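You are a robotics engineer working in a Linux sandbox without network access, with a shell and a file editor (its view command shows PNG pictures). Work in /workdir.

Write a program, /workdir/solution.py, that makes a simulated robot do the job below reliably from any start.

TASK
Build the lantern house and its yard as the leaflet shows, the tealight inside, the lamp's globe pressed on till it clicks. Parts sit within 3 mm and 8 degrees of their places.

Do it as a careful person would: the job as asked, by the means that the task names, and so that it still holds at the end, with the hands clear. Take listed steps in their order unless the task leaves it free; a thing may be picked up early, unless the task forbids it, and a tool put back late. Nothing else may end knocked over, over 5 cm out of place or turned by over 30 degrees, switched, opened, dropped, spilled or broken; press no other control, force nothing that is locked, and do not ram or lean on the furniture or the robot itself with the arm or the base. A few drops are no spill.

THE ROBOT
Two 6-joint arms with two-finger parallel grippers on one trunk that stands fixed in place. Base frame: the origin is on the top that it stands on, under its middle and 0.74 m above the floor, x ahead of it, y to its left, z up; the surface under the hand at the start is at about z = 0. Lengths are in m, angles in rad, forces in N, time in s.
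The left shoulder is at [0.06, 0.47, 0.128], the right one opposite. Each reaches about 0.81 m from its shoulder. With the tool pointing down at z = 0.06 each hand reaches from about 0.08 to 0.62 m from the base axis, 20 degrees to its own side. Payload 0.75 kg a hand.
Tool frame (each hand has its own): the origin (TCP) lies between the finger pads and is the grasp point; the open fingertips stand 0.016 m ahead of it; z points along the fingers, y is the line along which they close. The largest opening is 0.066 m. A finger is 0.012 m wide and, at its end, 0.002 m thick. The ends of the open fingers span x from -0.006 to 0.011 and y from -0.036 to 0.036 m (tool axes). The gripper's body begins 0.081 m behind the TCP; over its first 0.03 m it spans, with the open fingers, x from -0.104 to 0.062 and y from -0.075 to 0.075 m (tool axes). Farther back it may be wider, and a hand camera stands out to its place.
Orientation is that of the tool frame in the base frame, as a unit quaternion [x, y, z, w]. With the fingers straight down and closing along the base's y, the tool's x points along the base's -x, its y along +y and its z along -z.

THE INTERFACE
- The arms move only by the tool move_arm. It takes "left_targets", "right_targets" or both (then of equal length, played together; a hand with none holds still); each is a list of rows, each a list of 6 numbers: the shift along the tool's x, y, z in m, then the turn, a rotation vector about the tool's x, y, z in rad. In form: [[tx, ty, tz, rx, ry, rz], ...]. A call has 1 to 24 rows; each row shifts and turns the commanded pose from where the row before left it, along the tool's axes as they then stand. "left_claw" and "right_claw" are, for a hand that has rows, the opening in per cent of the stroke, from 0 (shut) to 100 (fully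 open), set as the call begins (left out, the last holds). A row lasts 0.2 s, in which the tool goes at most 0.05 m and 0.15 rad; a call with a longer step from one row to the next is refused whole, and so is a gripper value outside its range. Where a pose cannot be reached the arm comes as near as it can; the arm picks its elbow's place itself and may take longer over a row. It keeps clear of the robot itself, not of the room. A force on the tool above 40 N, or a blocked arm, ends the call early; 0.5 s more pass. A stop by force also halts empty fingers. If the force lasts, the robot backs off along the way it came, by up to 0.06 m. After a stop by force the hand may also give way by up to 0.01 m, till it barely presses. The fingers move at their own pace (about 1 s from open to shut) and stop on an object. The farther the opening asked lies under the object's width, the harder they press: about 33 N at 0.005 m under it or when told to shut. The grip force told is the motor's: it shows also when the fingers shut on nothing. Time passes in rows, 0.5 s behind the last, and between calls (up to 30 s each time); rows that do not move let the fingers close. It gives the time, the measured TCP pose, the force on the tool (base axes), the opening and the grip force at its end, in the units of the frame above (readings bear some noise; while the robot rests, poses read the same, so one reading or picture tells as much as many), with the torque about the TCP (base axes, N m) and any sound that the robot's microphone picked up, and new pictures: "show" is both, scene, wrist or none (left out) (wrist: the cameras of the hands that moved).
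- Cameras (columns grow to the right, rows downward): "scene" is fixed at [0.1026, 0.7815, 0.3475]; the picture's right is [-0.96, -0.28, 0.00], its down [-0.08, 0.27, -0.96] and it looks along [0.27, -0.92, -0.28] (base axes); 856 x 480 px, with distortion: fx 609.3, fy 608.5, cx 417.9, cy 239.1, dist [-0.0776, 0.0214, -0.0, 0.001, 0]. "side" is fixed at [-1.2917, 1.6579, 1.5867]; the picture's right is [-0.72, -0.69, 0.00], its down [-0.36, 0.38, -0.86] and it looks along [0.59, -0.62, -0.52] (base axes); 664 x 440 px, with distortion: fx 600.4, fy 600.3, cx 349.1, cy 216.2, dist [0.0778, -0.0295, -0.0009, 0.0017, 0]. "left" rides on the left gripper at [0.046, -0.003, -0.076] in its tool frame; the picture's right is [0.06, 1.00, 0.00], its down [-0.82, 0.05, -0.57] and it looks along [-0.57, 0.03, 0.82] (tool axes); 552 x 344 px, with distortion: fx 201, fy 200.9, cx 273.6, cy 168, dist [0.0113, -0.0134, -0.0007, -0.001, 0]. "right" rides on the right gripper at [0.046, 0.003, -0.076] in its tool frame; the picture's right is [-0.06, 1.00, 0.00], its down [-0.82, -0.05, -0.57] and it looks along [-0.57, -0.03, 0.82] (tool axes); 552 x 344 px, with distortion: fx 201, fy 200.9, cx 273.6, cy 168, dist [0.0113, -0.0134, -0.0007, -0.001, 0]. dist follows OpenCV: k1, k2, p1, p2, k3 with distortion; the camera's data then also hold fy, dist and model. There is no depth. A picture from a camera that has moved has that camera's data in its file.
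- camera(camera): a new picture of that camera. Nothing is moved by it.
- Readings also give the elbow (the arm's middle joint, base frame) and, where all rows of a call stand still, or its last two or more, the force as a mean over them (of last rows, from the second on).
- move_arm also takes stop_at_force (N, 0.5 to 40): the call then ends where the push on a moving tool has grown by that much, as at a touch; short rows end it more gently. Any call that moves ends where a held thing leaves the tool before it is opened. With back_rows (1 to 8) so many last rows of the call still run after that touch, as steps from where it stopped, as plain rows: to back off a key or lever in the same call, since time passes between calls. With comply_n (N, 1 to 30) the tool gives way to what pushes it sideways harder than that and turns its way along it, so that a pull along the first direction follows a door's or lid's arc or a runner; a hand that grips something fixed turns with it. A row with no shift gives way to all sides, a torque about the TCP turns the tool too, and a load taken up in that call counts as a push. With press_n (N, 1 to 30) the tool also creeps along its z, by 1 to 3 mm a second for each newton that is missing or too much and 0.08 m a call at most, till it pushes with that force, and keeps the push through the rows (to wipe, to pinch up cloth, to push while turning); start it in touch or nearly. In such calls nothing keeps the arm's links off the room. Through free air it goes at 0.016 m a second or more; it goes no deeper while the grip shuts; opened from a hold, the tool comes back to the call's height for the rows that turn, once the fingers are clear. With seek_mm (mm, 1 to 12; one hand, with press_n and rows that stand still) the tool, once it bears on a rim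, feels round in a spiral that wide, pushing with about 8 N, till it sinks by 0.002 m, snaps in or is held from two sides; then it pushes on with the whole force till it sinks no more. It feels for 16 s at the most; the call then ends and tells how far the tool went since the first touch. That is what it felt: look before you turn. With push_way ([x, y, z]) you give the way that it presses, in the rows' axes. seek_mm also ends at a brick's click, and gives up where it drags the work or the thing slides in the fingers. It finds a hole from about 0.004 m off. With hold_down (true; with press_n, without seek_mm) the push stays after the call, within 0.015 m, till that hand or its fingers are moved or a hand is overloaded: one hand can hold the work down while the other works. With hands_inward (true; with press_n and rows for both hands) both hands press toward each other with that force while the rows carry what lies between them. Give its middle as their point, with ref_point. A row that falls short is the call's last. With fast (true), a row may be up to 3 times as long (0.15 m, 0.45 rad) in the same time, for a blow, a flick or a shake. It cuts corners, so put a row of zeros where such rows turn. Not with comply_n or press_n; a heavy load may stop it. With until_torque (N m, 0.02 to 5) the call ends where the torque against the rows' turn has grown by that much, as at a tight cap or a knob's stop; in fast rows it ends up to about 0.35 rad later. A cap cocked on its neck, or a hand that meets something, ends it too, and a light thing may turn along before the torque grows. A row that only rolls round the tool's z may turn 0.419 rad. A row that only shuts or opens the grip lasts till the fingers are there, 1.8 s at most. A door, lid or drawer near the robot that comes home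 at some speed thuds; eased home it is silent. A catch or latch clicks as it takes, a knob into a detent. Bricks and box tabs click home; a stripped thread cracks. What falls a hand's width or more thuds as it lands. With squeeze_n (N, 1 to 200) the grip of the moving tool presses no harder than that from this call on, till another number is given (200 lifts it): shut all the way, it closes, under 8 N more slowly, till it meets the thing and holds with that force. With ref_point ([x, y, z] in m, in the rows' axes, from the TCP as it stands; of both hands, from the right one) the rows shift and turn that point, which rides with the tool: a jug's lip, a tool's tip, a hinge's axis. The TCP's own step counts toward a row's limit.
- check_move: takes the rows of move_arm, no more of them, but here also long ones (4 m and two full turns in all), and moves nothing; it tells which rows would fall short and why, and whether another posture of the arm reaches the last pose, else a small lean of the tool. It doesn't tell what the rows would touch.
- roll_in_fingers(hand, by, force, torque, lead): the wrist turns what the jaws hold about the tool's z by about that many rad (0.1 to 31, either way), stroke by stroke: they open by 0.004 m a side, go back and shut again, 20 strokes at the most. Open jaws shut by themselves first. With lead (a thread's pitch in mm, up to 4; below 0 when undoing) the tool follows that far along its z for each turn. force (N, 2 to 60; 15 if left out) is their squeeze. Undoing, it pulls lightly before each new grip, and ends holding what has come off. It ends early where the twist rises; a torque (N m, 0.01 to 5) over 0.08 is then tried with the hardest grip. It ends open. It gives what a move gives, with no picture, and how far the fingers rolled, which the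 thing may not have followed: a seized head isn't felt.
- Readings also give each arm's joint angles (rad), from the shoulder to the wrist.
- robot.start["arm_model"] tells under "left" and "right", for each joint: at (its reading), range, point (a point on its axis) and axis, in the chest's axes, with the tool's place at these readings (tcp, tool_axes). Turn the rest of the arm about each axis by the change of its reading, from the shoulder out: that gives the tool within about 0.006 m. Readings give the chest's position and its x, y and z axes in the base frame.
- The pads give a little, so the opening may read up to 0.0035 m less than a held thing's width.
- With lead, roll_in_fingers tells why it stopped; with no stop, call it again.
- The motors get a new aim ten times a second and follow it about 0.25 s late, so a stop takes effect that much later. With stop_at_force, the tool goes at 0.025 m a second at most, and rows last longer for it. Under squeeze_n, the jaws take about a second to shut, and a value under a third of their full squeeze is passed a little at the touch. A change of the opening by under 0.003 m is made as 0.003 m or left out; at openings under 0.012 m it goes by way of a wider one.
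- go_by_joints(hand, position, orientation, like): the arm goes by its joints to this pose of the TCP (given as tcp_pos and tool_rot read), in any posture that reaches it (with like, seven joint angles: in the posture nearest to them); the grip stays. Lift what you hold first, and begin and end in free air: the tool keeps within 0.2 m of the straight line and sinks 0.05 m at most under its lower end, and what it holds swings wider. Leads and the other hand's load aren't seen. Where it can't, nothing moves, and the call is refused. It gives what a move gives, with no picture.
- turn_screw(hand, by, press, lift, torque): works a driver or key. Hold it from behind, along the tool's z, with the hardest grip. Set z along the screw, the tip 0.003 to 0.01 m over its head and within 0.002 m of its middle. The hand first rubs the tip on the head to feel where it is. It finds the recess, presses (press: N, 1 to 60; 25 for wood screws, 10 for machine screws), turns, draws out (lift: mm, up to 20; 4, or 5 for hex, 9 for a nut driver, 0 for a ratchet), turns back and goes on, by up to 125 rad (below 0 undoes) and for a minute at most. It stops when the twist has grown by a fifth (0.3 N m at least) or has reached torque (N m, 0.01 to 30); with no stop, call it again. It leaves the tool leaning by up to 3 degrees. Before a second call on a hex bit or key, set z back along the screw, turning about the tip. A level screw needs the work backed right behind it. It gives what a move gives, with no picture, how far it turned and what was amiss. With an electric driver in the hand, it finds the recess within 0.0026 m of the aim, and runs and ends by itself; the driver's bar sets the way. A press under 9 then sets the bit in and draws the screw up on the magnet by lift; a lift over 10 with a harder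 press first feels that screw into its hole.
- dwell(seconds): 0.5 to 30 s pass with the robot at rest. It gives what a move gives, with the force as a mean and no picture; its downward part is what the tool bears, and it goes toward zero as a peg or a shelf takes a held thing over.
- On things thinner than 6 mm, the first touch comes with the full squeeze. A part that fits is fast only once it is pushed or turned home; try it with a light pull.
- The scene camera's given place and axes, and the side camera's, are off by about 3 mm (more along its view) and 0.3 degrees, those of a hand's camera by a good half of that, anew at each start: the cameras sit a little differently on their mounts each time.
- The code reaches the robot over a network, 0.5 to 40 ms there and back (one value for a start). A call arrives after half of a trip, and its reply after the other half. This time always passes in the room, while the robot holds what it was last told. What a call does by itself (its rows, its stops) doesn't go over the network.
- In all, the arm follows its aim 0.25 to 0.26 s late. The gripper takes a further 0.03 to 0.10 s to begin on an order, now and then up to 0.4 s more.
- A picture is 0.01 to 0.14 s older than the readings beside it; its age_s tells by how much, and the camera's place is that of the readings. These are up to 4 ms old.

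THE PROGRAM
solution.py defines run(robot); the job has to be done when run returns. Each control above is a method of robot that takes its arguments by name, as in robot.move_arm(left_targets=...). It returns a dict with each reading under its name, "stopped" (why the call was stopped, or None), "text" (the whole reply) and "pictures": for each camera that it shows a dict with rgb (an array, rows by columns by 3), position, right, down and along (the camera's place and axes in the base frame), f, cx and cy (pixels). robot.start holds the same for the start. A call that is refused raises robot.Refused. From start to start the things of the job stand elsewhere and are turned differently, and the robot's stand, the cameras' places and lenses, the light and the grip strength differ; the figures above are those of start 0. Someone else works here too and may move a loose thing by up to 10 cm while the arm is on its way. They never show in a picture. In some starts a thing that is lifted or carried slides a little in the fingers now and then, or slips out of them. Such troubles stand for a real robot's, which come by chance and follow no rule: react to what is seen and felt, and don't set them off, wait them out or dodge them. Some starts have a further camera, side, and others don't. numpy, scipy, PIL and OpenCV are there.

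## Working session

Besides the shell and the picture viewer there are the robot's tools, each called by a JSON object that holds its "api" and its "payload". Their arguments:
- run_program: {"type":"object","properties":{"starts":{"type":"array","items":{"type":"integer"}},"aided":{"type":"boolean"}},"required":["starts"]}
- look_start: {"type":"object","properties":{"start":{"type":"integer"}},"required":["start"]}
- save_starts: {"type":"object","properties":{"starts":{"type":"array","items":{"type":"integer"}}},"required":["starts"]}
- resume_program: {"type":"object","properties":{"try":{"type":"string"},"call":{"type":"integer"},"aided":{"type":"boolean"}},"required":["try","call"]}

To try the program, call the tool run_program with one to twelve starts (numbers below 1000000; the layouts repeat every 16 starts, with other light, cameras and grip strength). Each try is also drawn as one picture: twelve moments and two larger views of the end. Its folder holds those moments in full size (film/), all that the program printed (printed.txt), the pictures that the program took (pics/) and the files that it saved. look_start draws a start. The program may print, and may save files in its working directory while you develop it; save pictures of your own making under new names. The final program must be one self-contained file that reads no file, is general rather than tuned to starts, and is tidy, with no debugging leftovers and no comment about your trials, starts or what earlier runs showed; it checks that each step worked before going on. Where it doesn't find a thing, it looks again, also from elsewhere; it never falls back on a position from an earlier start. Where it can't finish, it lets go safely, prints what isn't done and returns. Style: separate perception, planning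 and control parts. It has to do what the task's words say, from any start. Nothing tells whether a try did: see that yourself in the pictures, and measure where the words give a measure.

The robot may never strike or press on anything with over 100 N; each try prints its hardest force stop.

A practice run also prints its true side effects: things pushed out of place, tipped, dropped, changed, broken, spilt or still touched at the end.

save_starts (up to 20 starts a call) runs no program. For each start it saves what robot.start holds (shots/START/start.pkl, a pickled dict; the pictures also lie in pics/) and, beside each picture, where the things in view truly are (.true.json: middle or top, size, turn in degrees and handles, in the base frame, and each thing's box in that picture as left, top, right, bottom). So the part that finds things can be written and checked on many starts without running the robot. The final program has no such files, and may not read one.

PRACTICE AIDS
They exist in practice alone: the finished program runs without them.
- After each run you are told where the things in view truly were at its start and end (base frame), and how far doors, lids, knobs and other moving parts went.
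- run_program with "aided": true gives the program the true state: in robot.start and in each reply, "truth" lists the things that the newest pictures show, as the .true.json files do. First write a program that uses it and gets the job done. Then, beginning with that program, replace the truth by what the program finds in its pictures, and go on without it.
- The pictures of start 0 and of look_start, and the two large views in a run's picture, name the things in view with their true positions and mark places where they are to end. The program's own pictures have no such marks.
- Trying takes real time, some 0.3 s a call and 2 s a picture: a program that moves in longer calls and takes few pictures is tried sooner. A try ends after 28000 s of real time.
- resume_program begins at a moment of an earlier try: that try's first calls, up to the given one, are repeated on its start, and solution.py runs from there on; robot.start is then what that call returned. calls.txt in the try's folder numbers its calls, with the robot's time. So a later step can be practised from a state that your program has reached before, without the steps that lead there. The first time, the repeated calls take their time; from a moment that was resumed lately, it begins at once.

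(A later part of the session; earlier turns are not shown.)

View /workdir/runs/004_start0/film.png

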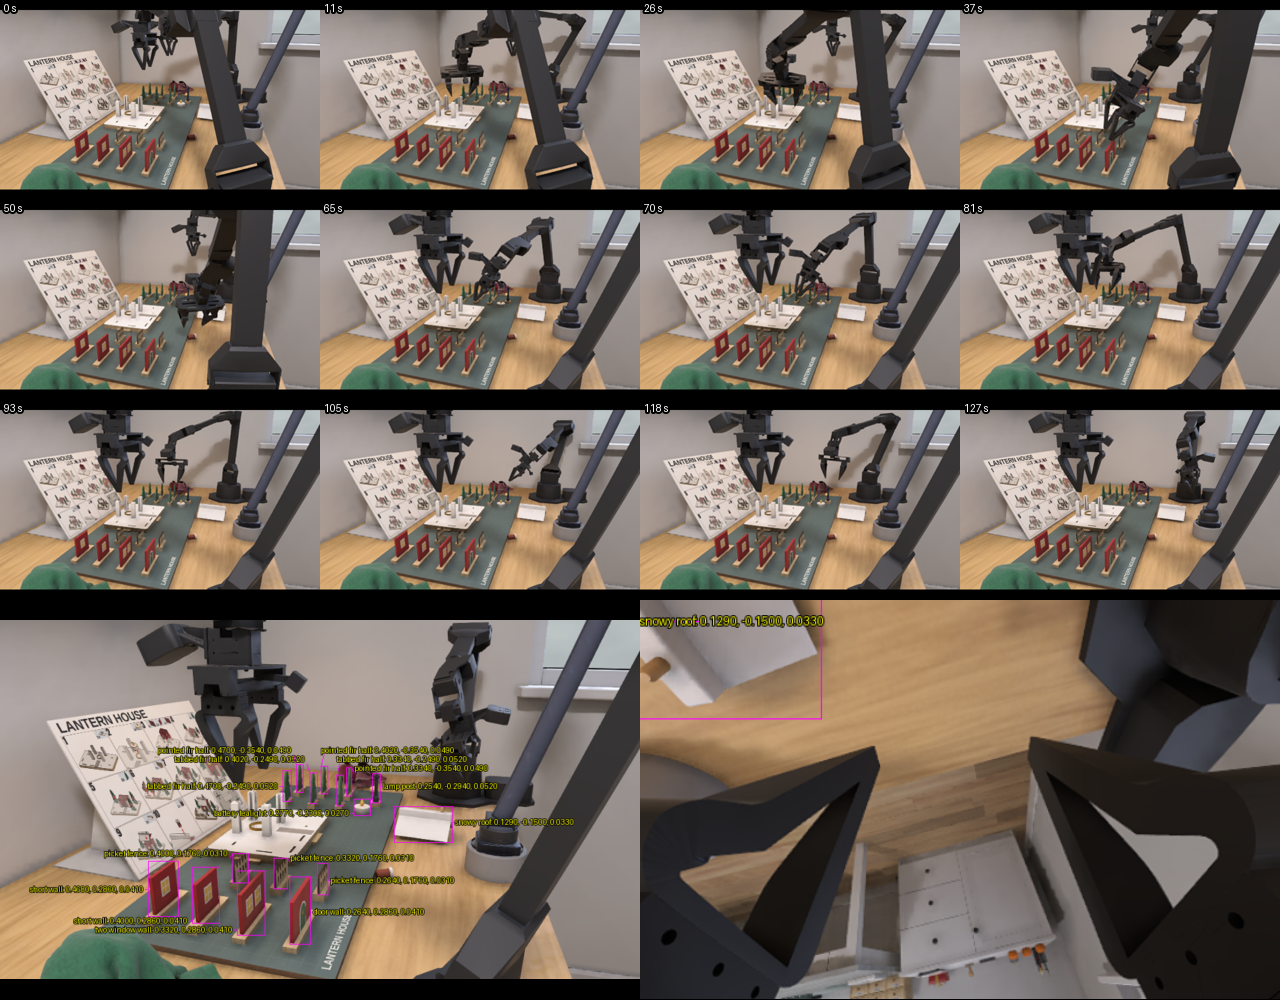

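```bash
cd /workdir; cat > dev/sheet.py <<'EOF'
import sys,pickle,cv2,numpy as np
def load(run,i):
    d=pickle.load(open(f'/workdir/runs/{run}/v{i:03d}.pkl','rb')); return d,d['pictures'][d['side']]
def sheet(ims,cols,out,s=1):
    ims=[cv2.resize(i,None,fx=s,fy=s,interpolation=cv2.INTER_CUBIC) if s!=1 else i for i in ims]
    while len(ims)%cols: ims.append(np.zeros_like(ims[0]))
    cv2.imwrite(out,np.vstack([np.hstack(ims[i:i+cols]) for i in range(0,len(ims),cols)]))
if __name__=='__main__':
    run=sys.argv[1]; ids=eval(sys.argv[2]); cols=int(sys.argv[3]); s=float(sys.argv[4]); crop=eval(sys.argv[5]) if len(sys.argv)>5 else (0,0,552,344)
    ims=[]
    for i in ids:
        d,p=load(run,i); im=p['rgb'][crop[1]:crop[3],crop[0]:crop[2],::-1].copy()
        im=cv2.resize(im,None,fx=s,fy=s,interpolation=cv2.INTER_CUBIC)
        cv2.putText(im,str(i),(3,15),0,0.6,(0,255,255),2); ims.append(im)
    sheet(ims,cols,'/workdir/v/a.png')
EOF
python3 -c "
import sys; sys.path.insert(0,'dev')
from sheet import *
for i in range(50,60):
    d,p=load('004_start0',i); print(i,d['right_joint angles'],d['right_elbow'],d['right_tcp_pos'])
"; python3 dev/sheet.py 004_start0 "range(0,15)" 3 1 "(0,0,552,260)"
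```

```text
50 [0.346, -0.271, 0.0, 2.197, 0.087, 1.052, -0.478] [0.0379, -0.478, 0.433] [0.3286, -0.3575, 0.1319]
51 [0.274, -0.197, 0.0, 2.128, 0.188, 1.166, -1.365] [0.06, -0.4702, 0.4341] [0.3305, -0.3583, 0.1318]
52 [0.007, -0.464, 0.0, 2.435, 0.562, 1.225, -1.773] [-0.0209, -0.471, 0.4231] [0.255, -0.3688, 0.133]
53 [-0.541, -1.262, 0.0, 2.845, 0.78, 1.388, -1.41] [-0.169, -0.3321, 0.2762] [0.1886, -0.3861, 0.1325]
54 [0.23, -1.356, 0.0, 2.85, 0.384, 0.962, -0.553] [-0.2129, -0.534, 0.2502] [0.1868, -0.3773, 0.1305]
55 [0.66, -0.426, 0.0, 2.288, 0.01, 1.192, -0.803] [0.0049, -0.5131, 0.426] [0.2445, -0.3246, 0.1406]
56 [1.728, -0.518, 0.0, 2.393, -0.082, 1.23, 0.29] [0.075, -0.5659, 0.418] [0.0443, -0.2728, 0.1294]
57 [1.756, -0.511, 0.0, 2.388, -0.087, 1.23, -0.459] [0.0779, -0.563, 0.4191] [0.0396, -0.2722, 0.1296]
58 [1.424, -0.757, 0.0, 2.576, 0.206, 1.119, -0.984] [0.0359, -0.631, 0.3871] [0.0485, -0.2972, 0.1213]
59 [1.379, -0.26, 0.0, 2.269, 0.229, 1.36, -1.738] [0.0559, -0.4889, 0.4329] [0.0563, -0.2564, 0.1161]
```

View /workdir/v/a.png

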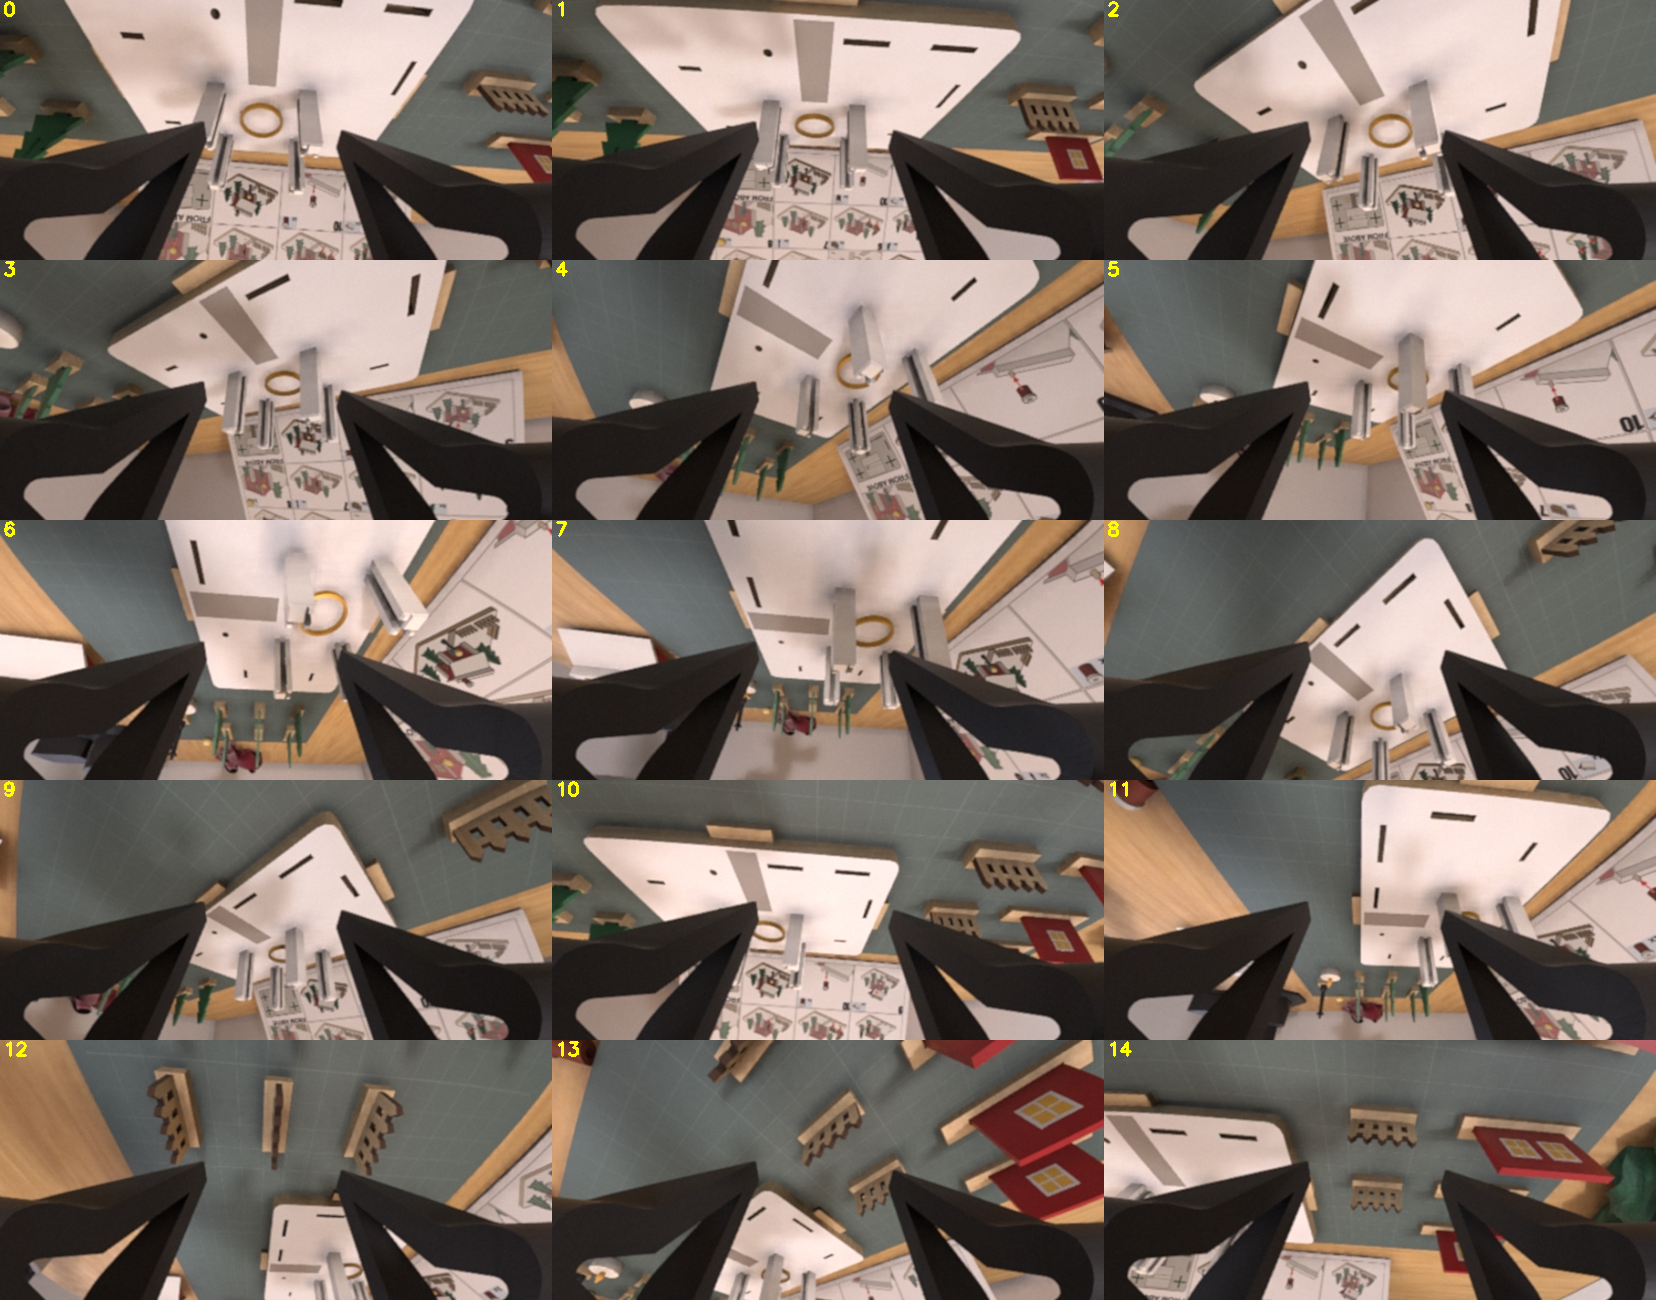

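```bash
cd /workdir; python3 dev/sheet.py 004_start0 "[15,16,17,18,19,22,23,24,25,42,43,44,45,46,47,48,49,52]" 3 1 "(0,0,552,210)"
```

```text
(no output)
```

View /workdir/v/a.png

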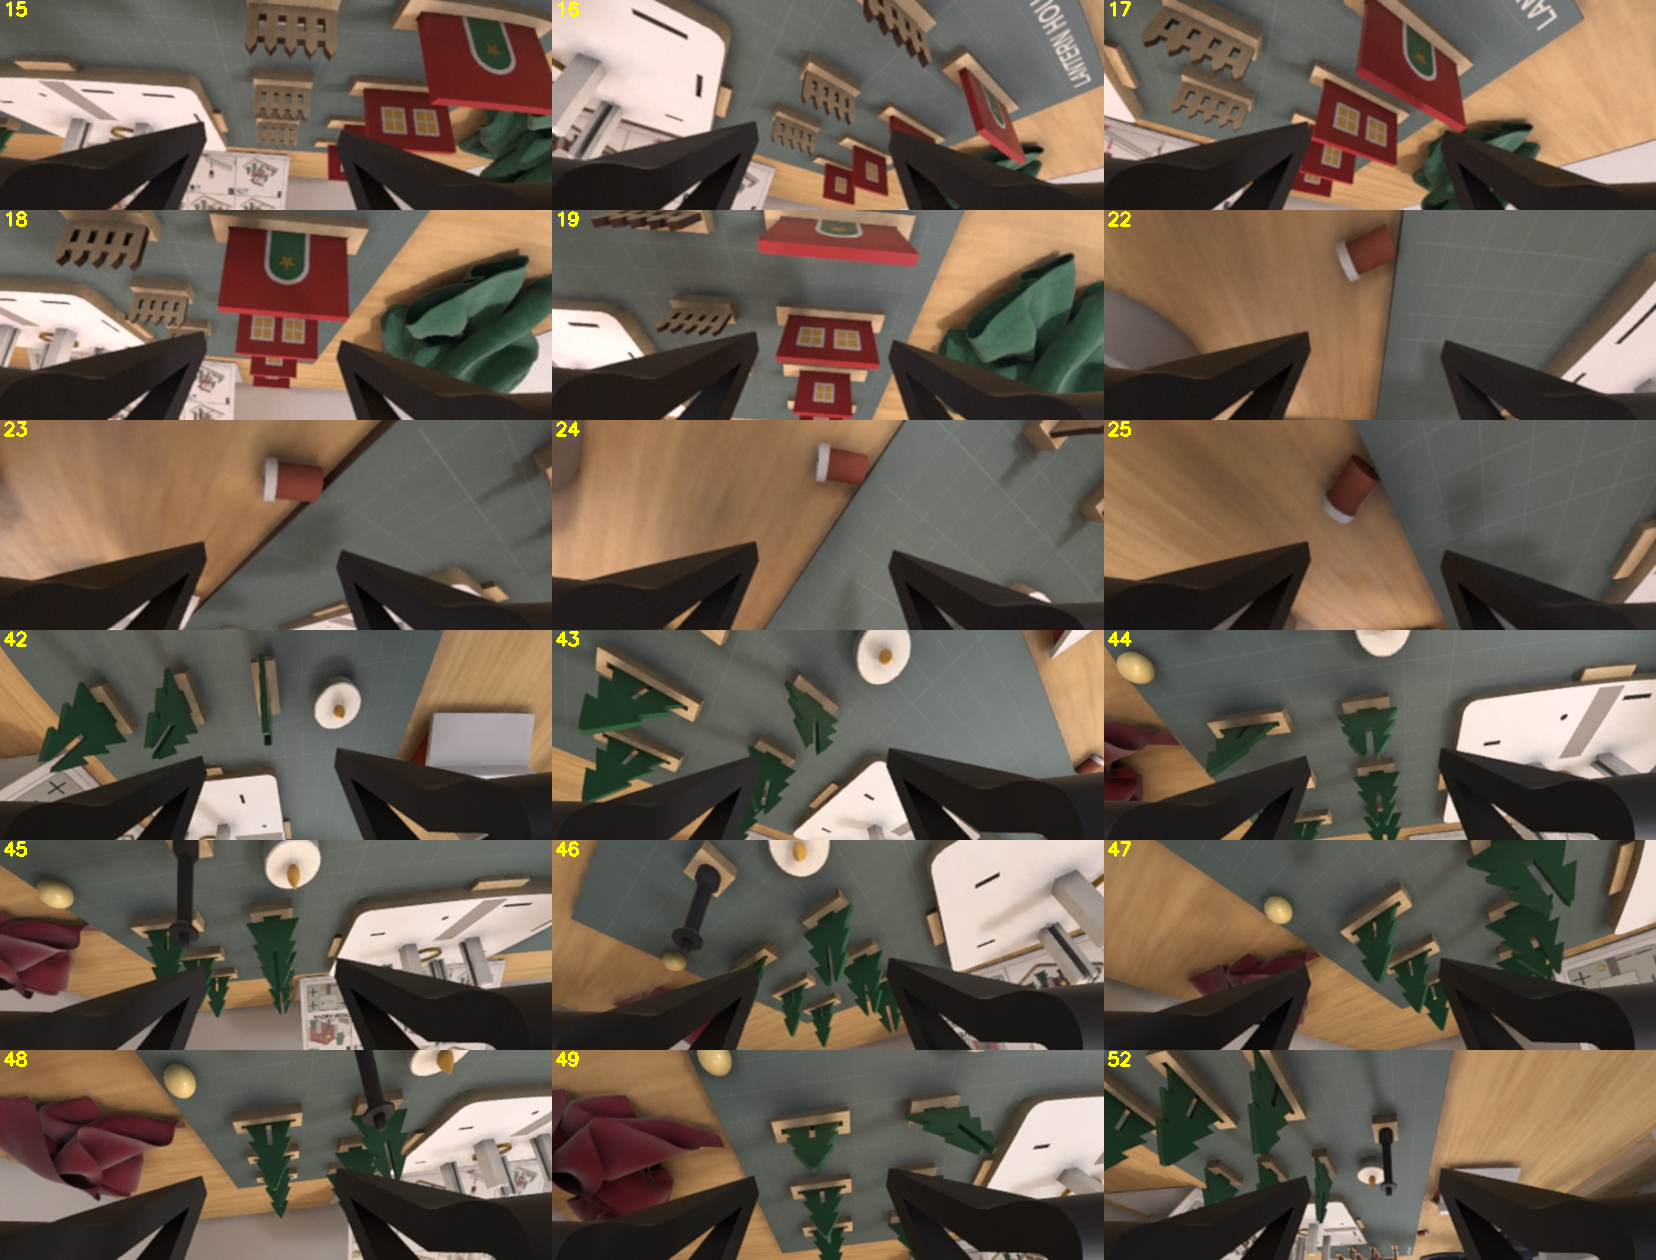

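```bash
cd /workdir; cat > dev/cam.py <<'EOF'
import numpy as np, cv2
def camR(p):
    M=np.array([p['right'],p['down'],p['along']],float); U,_,V=np.linalg.svd(M); return U@V
def project(p,X,R=None,c=None):
    R=camR(p) if R is None else R; c=np.array(p['position']) if c is None else c
    Y=(np.asarray(X,float)-c)@R.T
    x=Y[...,0]/Y[...,2]; y=Y[...,1]/Y[...,2]; k1,k2,p1,p2,k3=p['dist']; r=x*x+y*y
    s=1+k1*r+k2*r*r+k3*r**3
    return np.stack([p['f']*(x*s+2*p1*x*y+p2*(r+2*x*x))+p['cx'], p['fy']*(y*s+p1*(r+2*y*y)+2*p2*x*y)+p['cy']],-1)
def rays(p,uv,R=None):
    R=camR(p) if R is None else R
    K=np.array([[p['f'],0,p['cx']],[0,p['fy'],p['cy']],[0,0,1]])
    n=cv2.undistortPoints(np.array(uv,float).reshape(-1,1,2),K,np.array(p['dist'],float)).reshape(-1,2)
    return np.c_[n,np.ones(len(n))]@R
EOF
python3 -c "
import sys; sys.path.insert(0,'dev')
from cam import *; from sheet import *
ims=[]
for i in range(16):
    s=pickle.load(open(f'shots/{i}/start.pkl','rb')); p=s['pictures']['scene']
    u=project(p,[0.19,-0.08,0.03]); d=np.linalg.norm(p['position']-np.array([0.19,-0.08,0.03])); k=d/p['f']*1000*0.95
    M=np.array([[k,0,210-k*u[0]],[0,k,130-k*u[1]]])
    im=cv2.warpAffine(p['rgb'][...,::-1].copy(),M,(420,260),flags=cv2.INTER_CUBIC); cv2.putText(im,str(i),(3,15),0,0.6,(0,255,255),2); ims.append(im)
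    print(i,p['f'],s['pictures']['left']['f'],s['pictures']['left']['rgb'].shape,'side' in s['pictures'])
sheet(ims,4,'v/a.png')
"
```

```text
0 609.3 201.0 (344, 552, 3) True
1 609.3 201.0 (344, 552, 3) True
2 609.3 201.0 (344, 552, 3) True
3 596.5 201.0 (344, 552, 3) True
4 609.3 201.0 (344, 552, 3) True
5 609.3 201.0 (344, 552, 3) True
6 609.3 201.0 (344, 552, 3) True
7 550.0 201.0 (344, 552, 3) True
8 575.2 201.0 (344, 552, 3) True
9 609.3 201.0 (344, 552, 3) True
10 599.7 201.0 (344, 552, 3) True
11 582.0 201.0 (344, 552, 3) True
12 598.1 201.0 (344, 552, 3) True
13 589.7 201.0 (344, 552, 3) True
14 609.3 201.0 (344, 552, 3) True
15 609.3 201.0 (344, 552, 3) True
```

View /workdir/v/a.png

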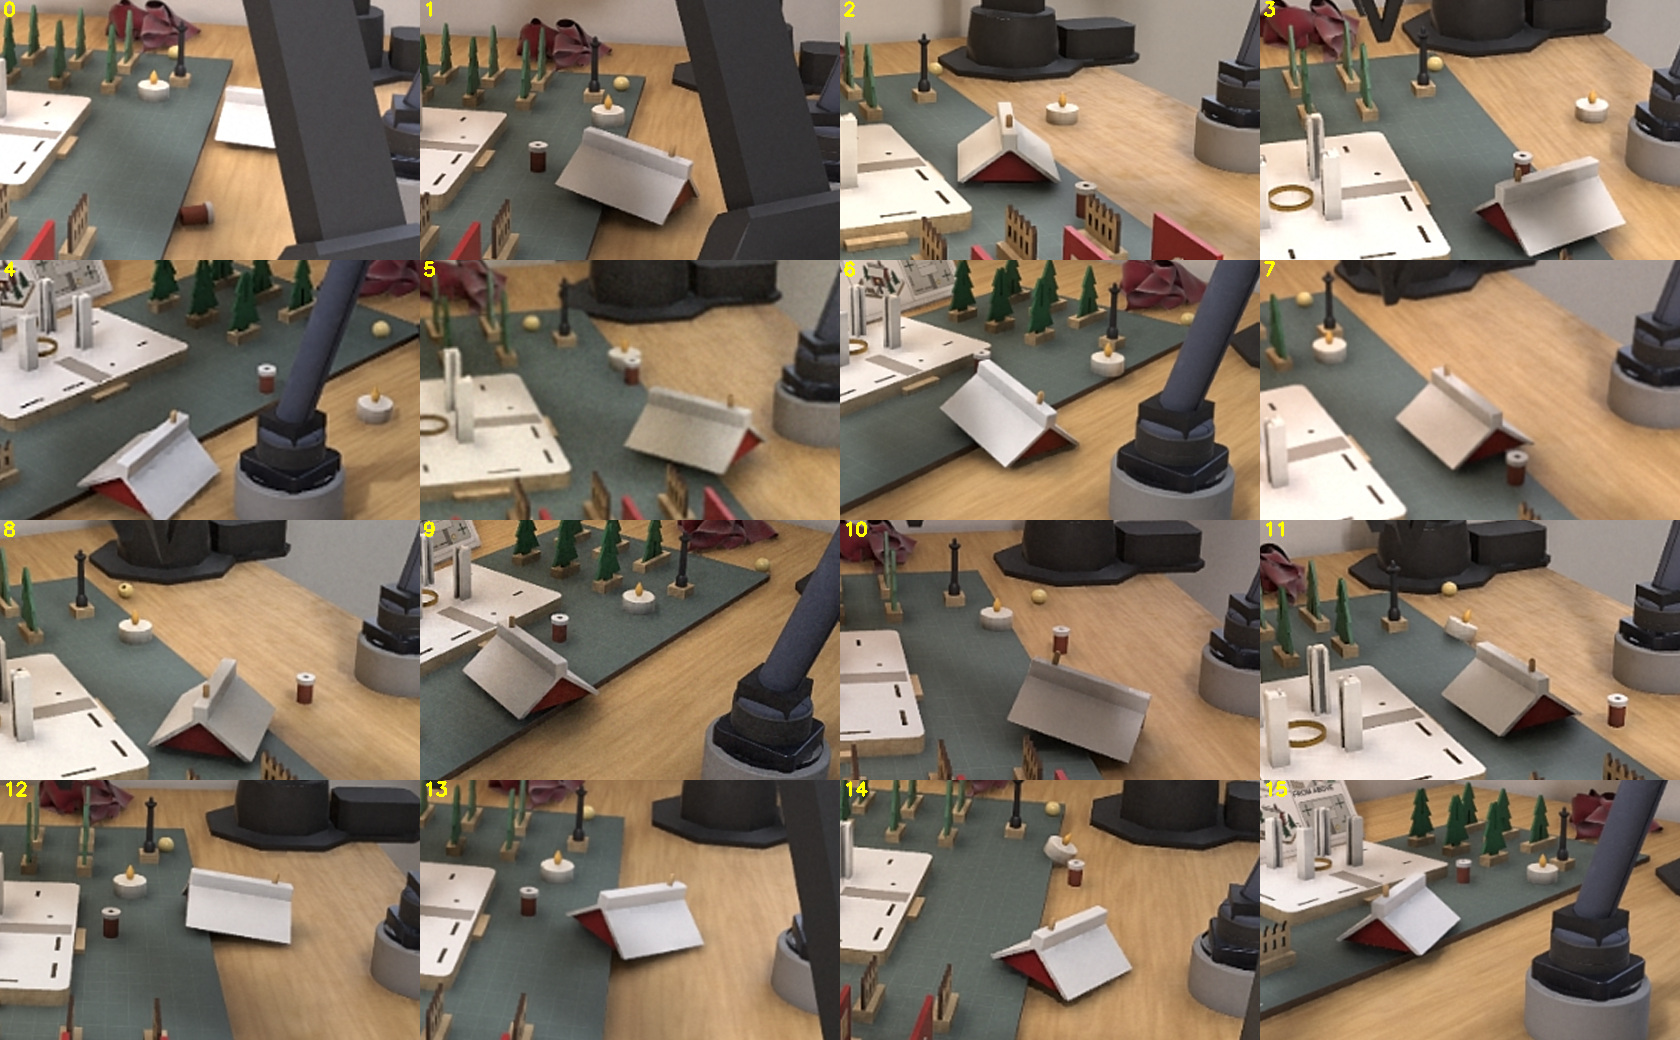

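```bash
cd /workdir
python3 -c "
import sys; sys.path.insert(0,'dev')
from cam import *; from sheet import *
ims=[]
for i in (7,12):
    s=pickle.load(open(f'shots/{i}/start.pkl','rb')); p=s['pictures']['scene']
    ys=np.arange(0.13,-0.19,-0.0004); xs=np.arange(0.52,0.29,-0.0004)
    X=np.stack(list(np.meshgrid(xs,ys,indexing='ij'))+[np.full((len(xs),len(ys)),0.023)],-1)
    u=project(p,X).astype(np.float32); im=cv2.remap(p['rgb'][...,::-1].copy(),u[...,0],u[...,1],cv2.INTER_CUBIC)
    for x in np.arange(0.3,0.52,0.02): r=int((0.52-x)/0.0004); im[r,::4]=(255,0,0); cv2.putText(im,'%.2f'%x,(0,r),0,0.4,(0,255,255))
    for y in np.arange(-0.18,0.13,0.02): c=int((0.13-y)/0.0004); im[::4,c]=(255,0,0); cv2.putText(im,'%.2f'%y,(c,12),0,0.4,(0,255,255))
    ims.append(im)
sheet(ims,2,'v/b.png')
"; python3 dev/sheet.py 004_start0 "[0,6,30,33]" 2 2.6 "(130,0,450,210)"
```

```text
(no output)
```

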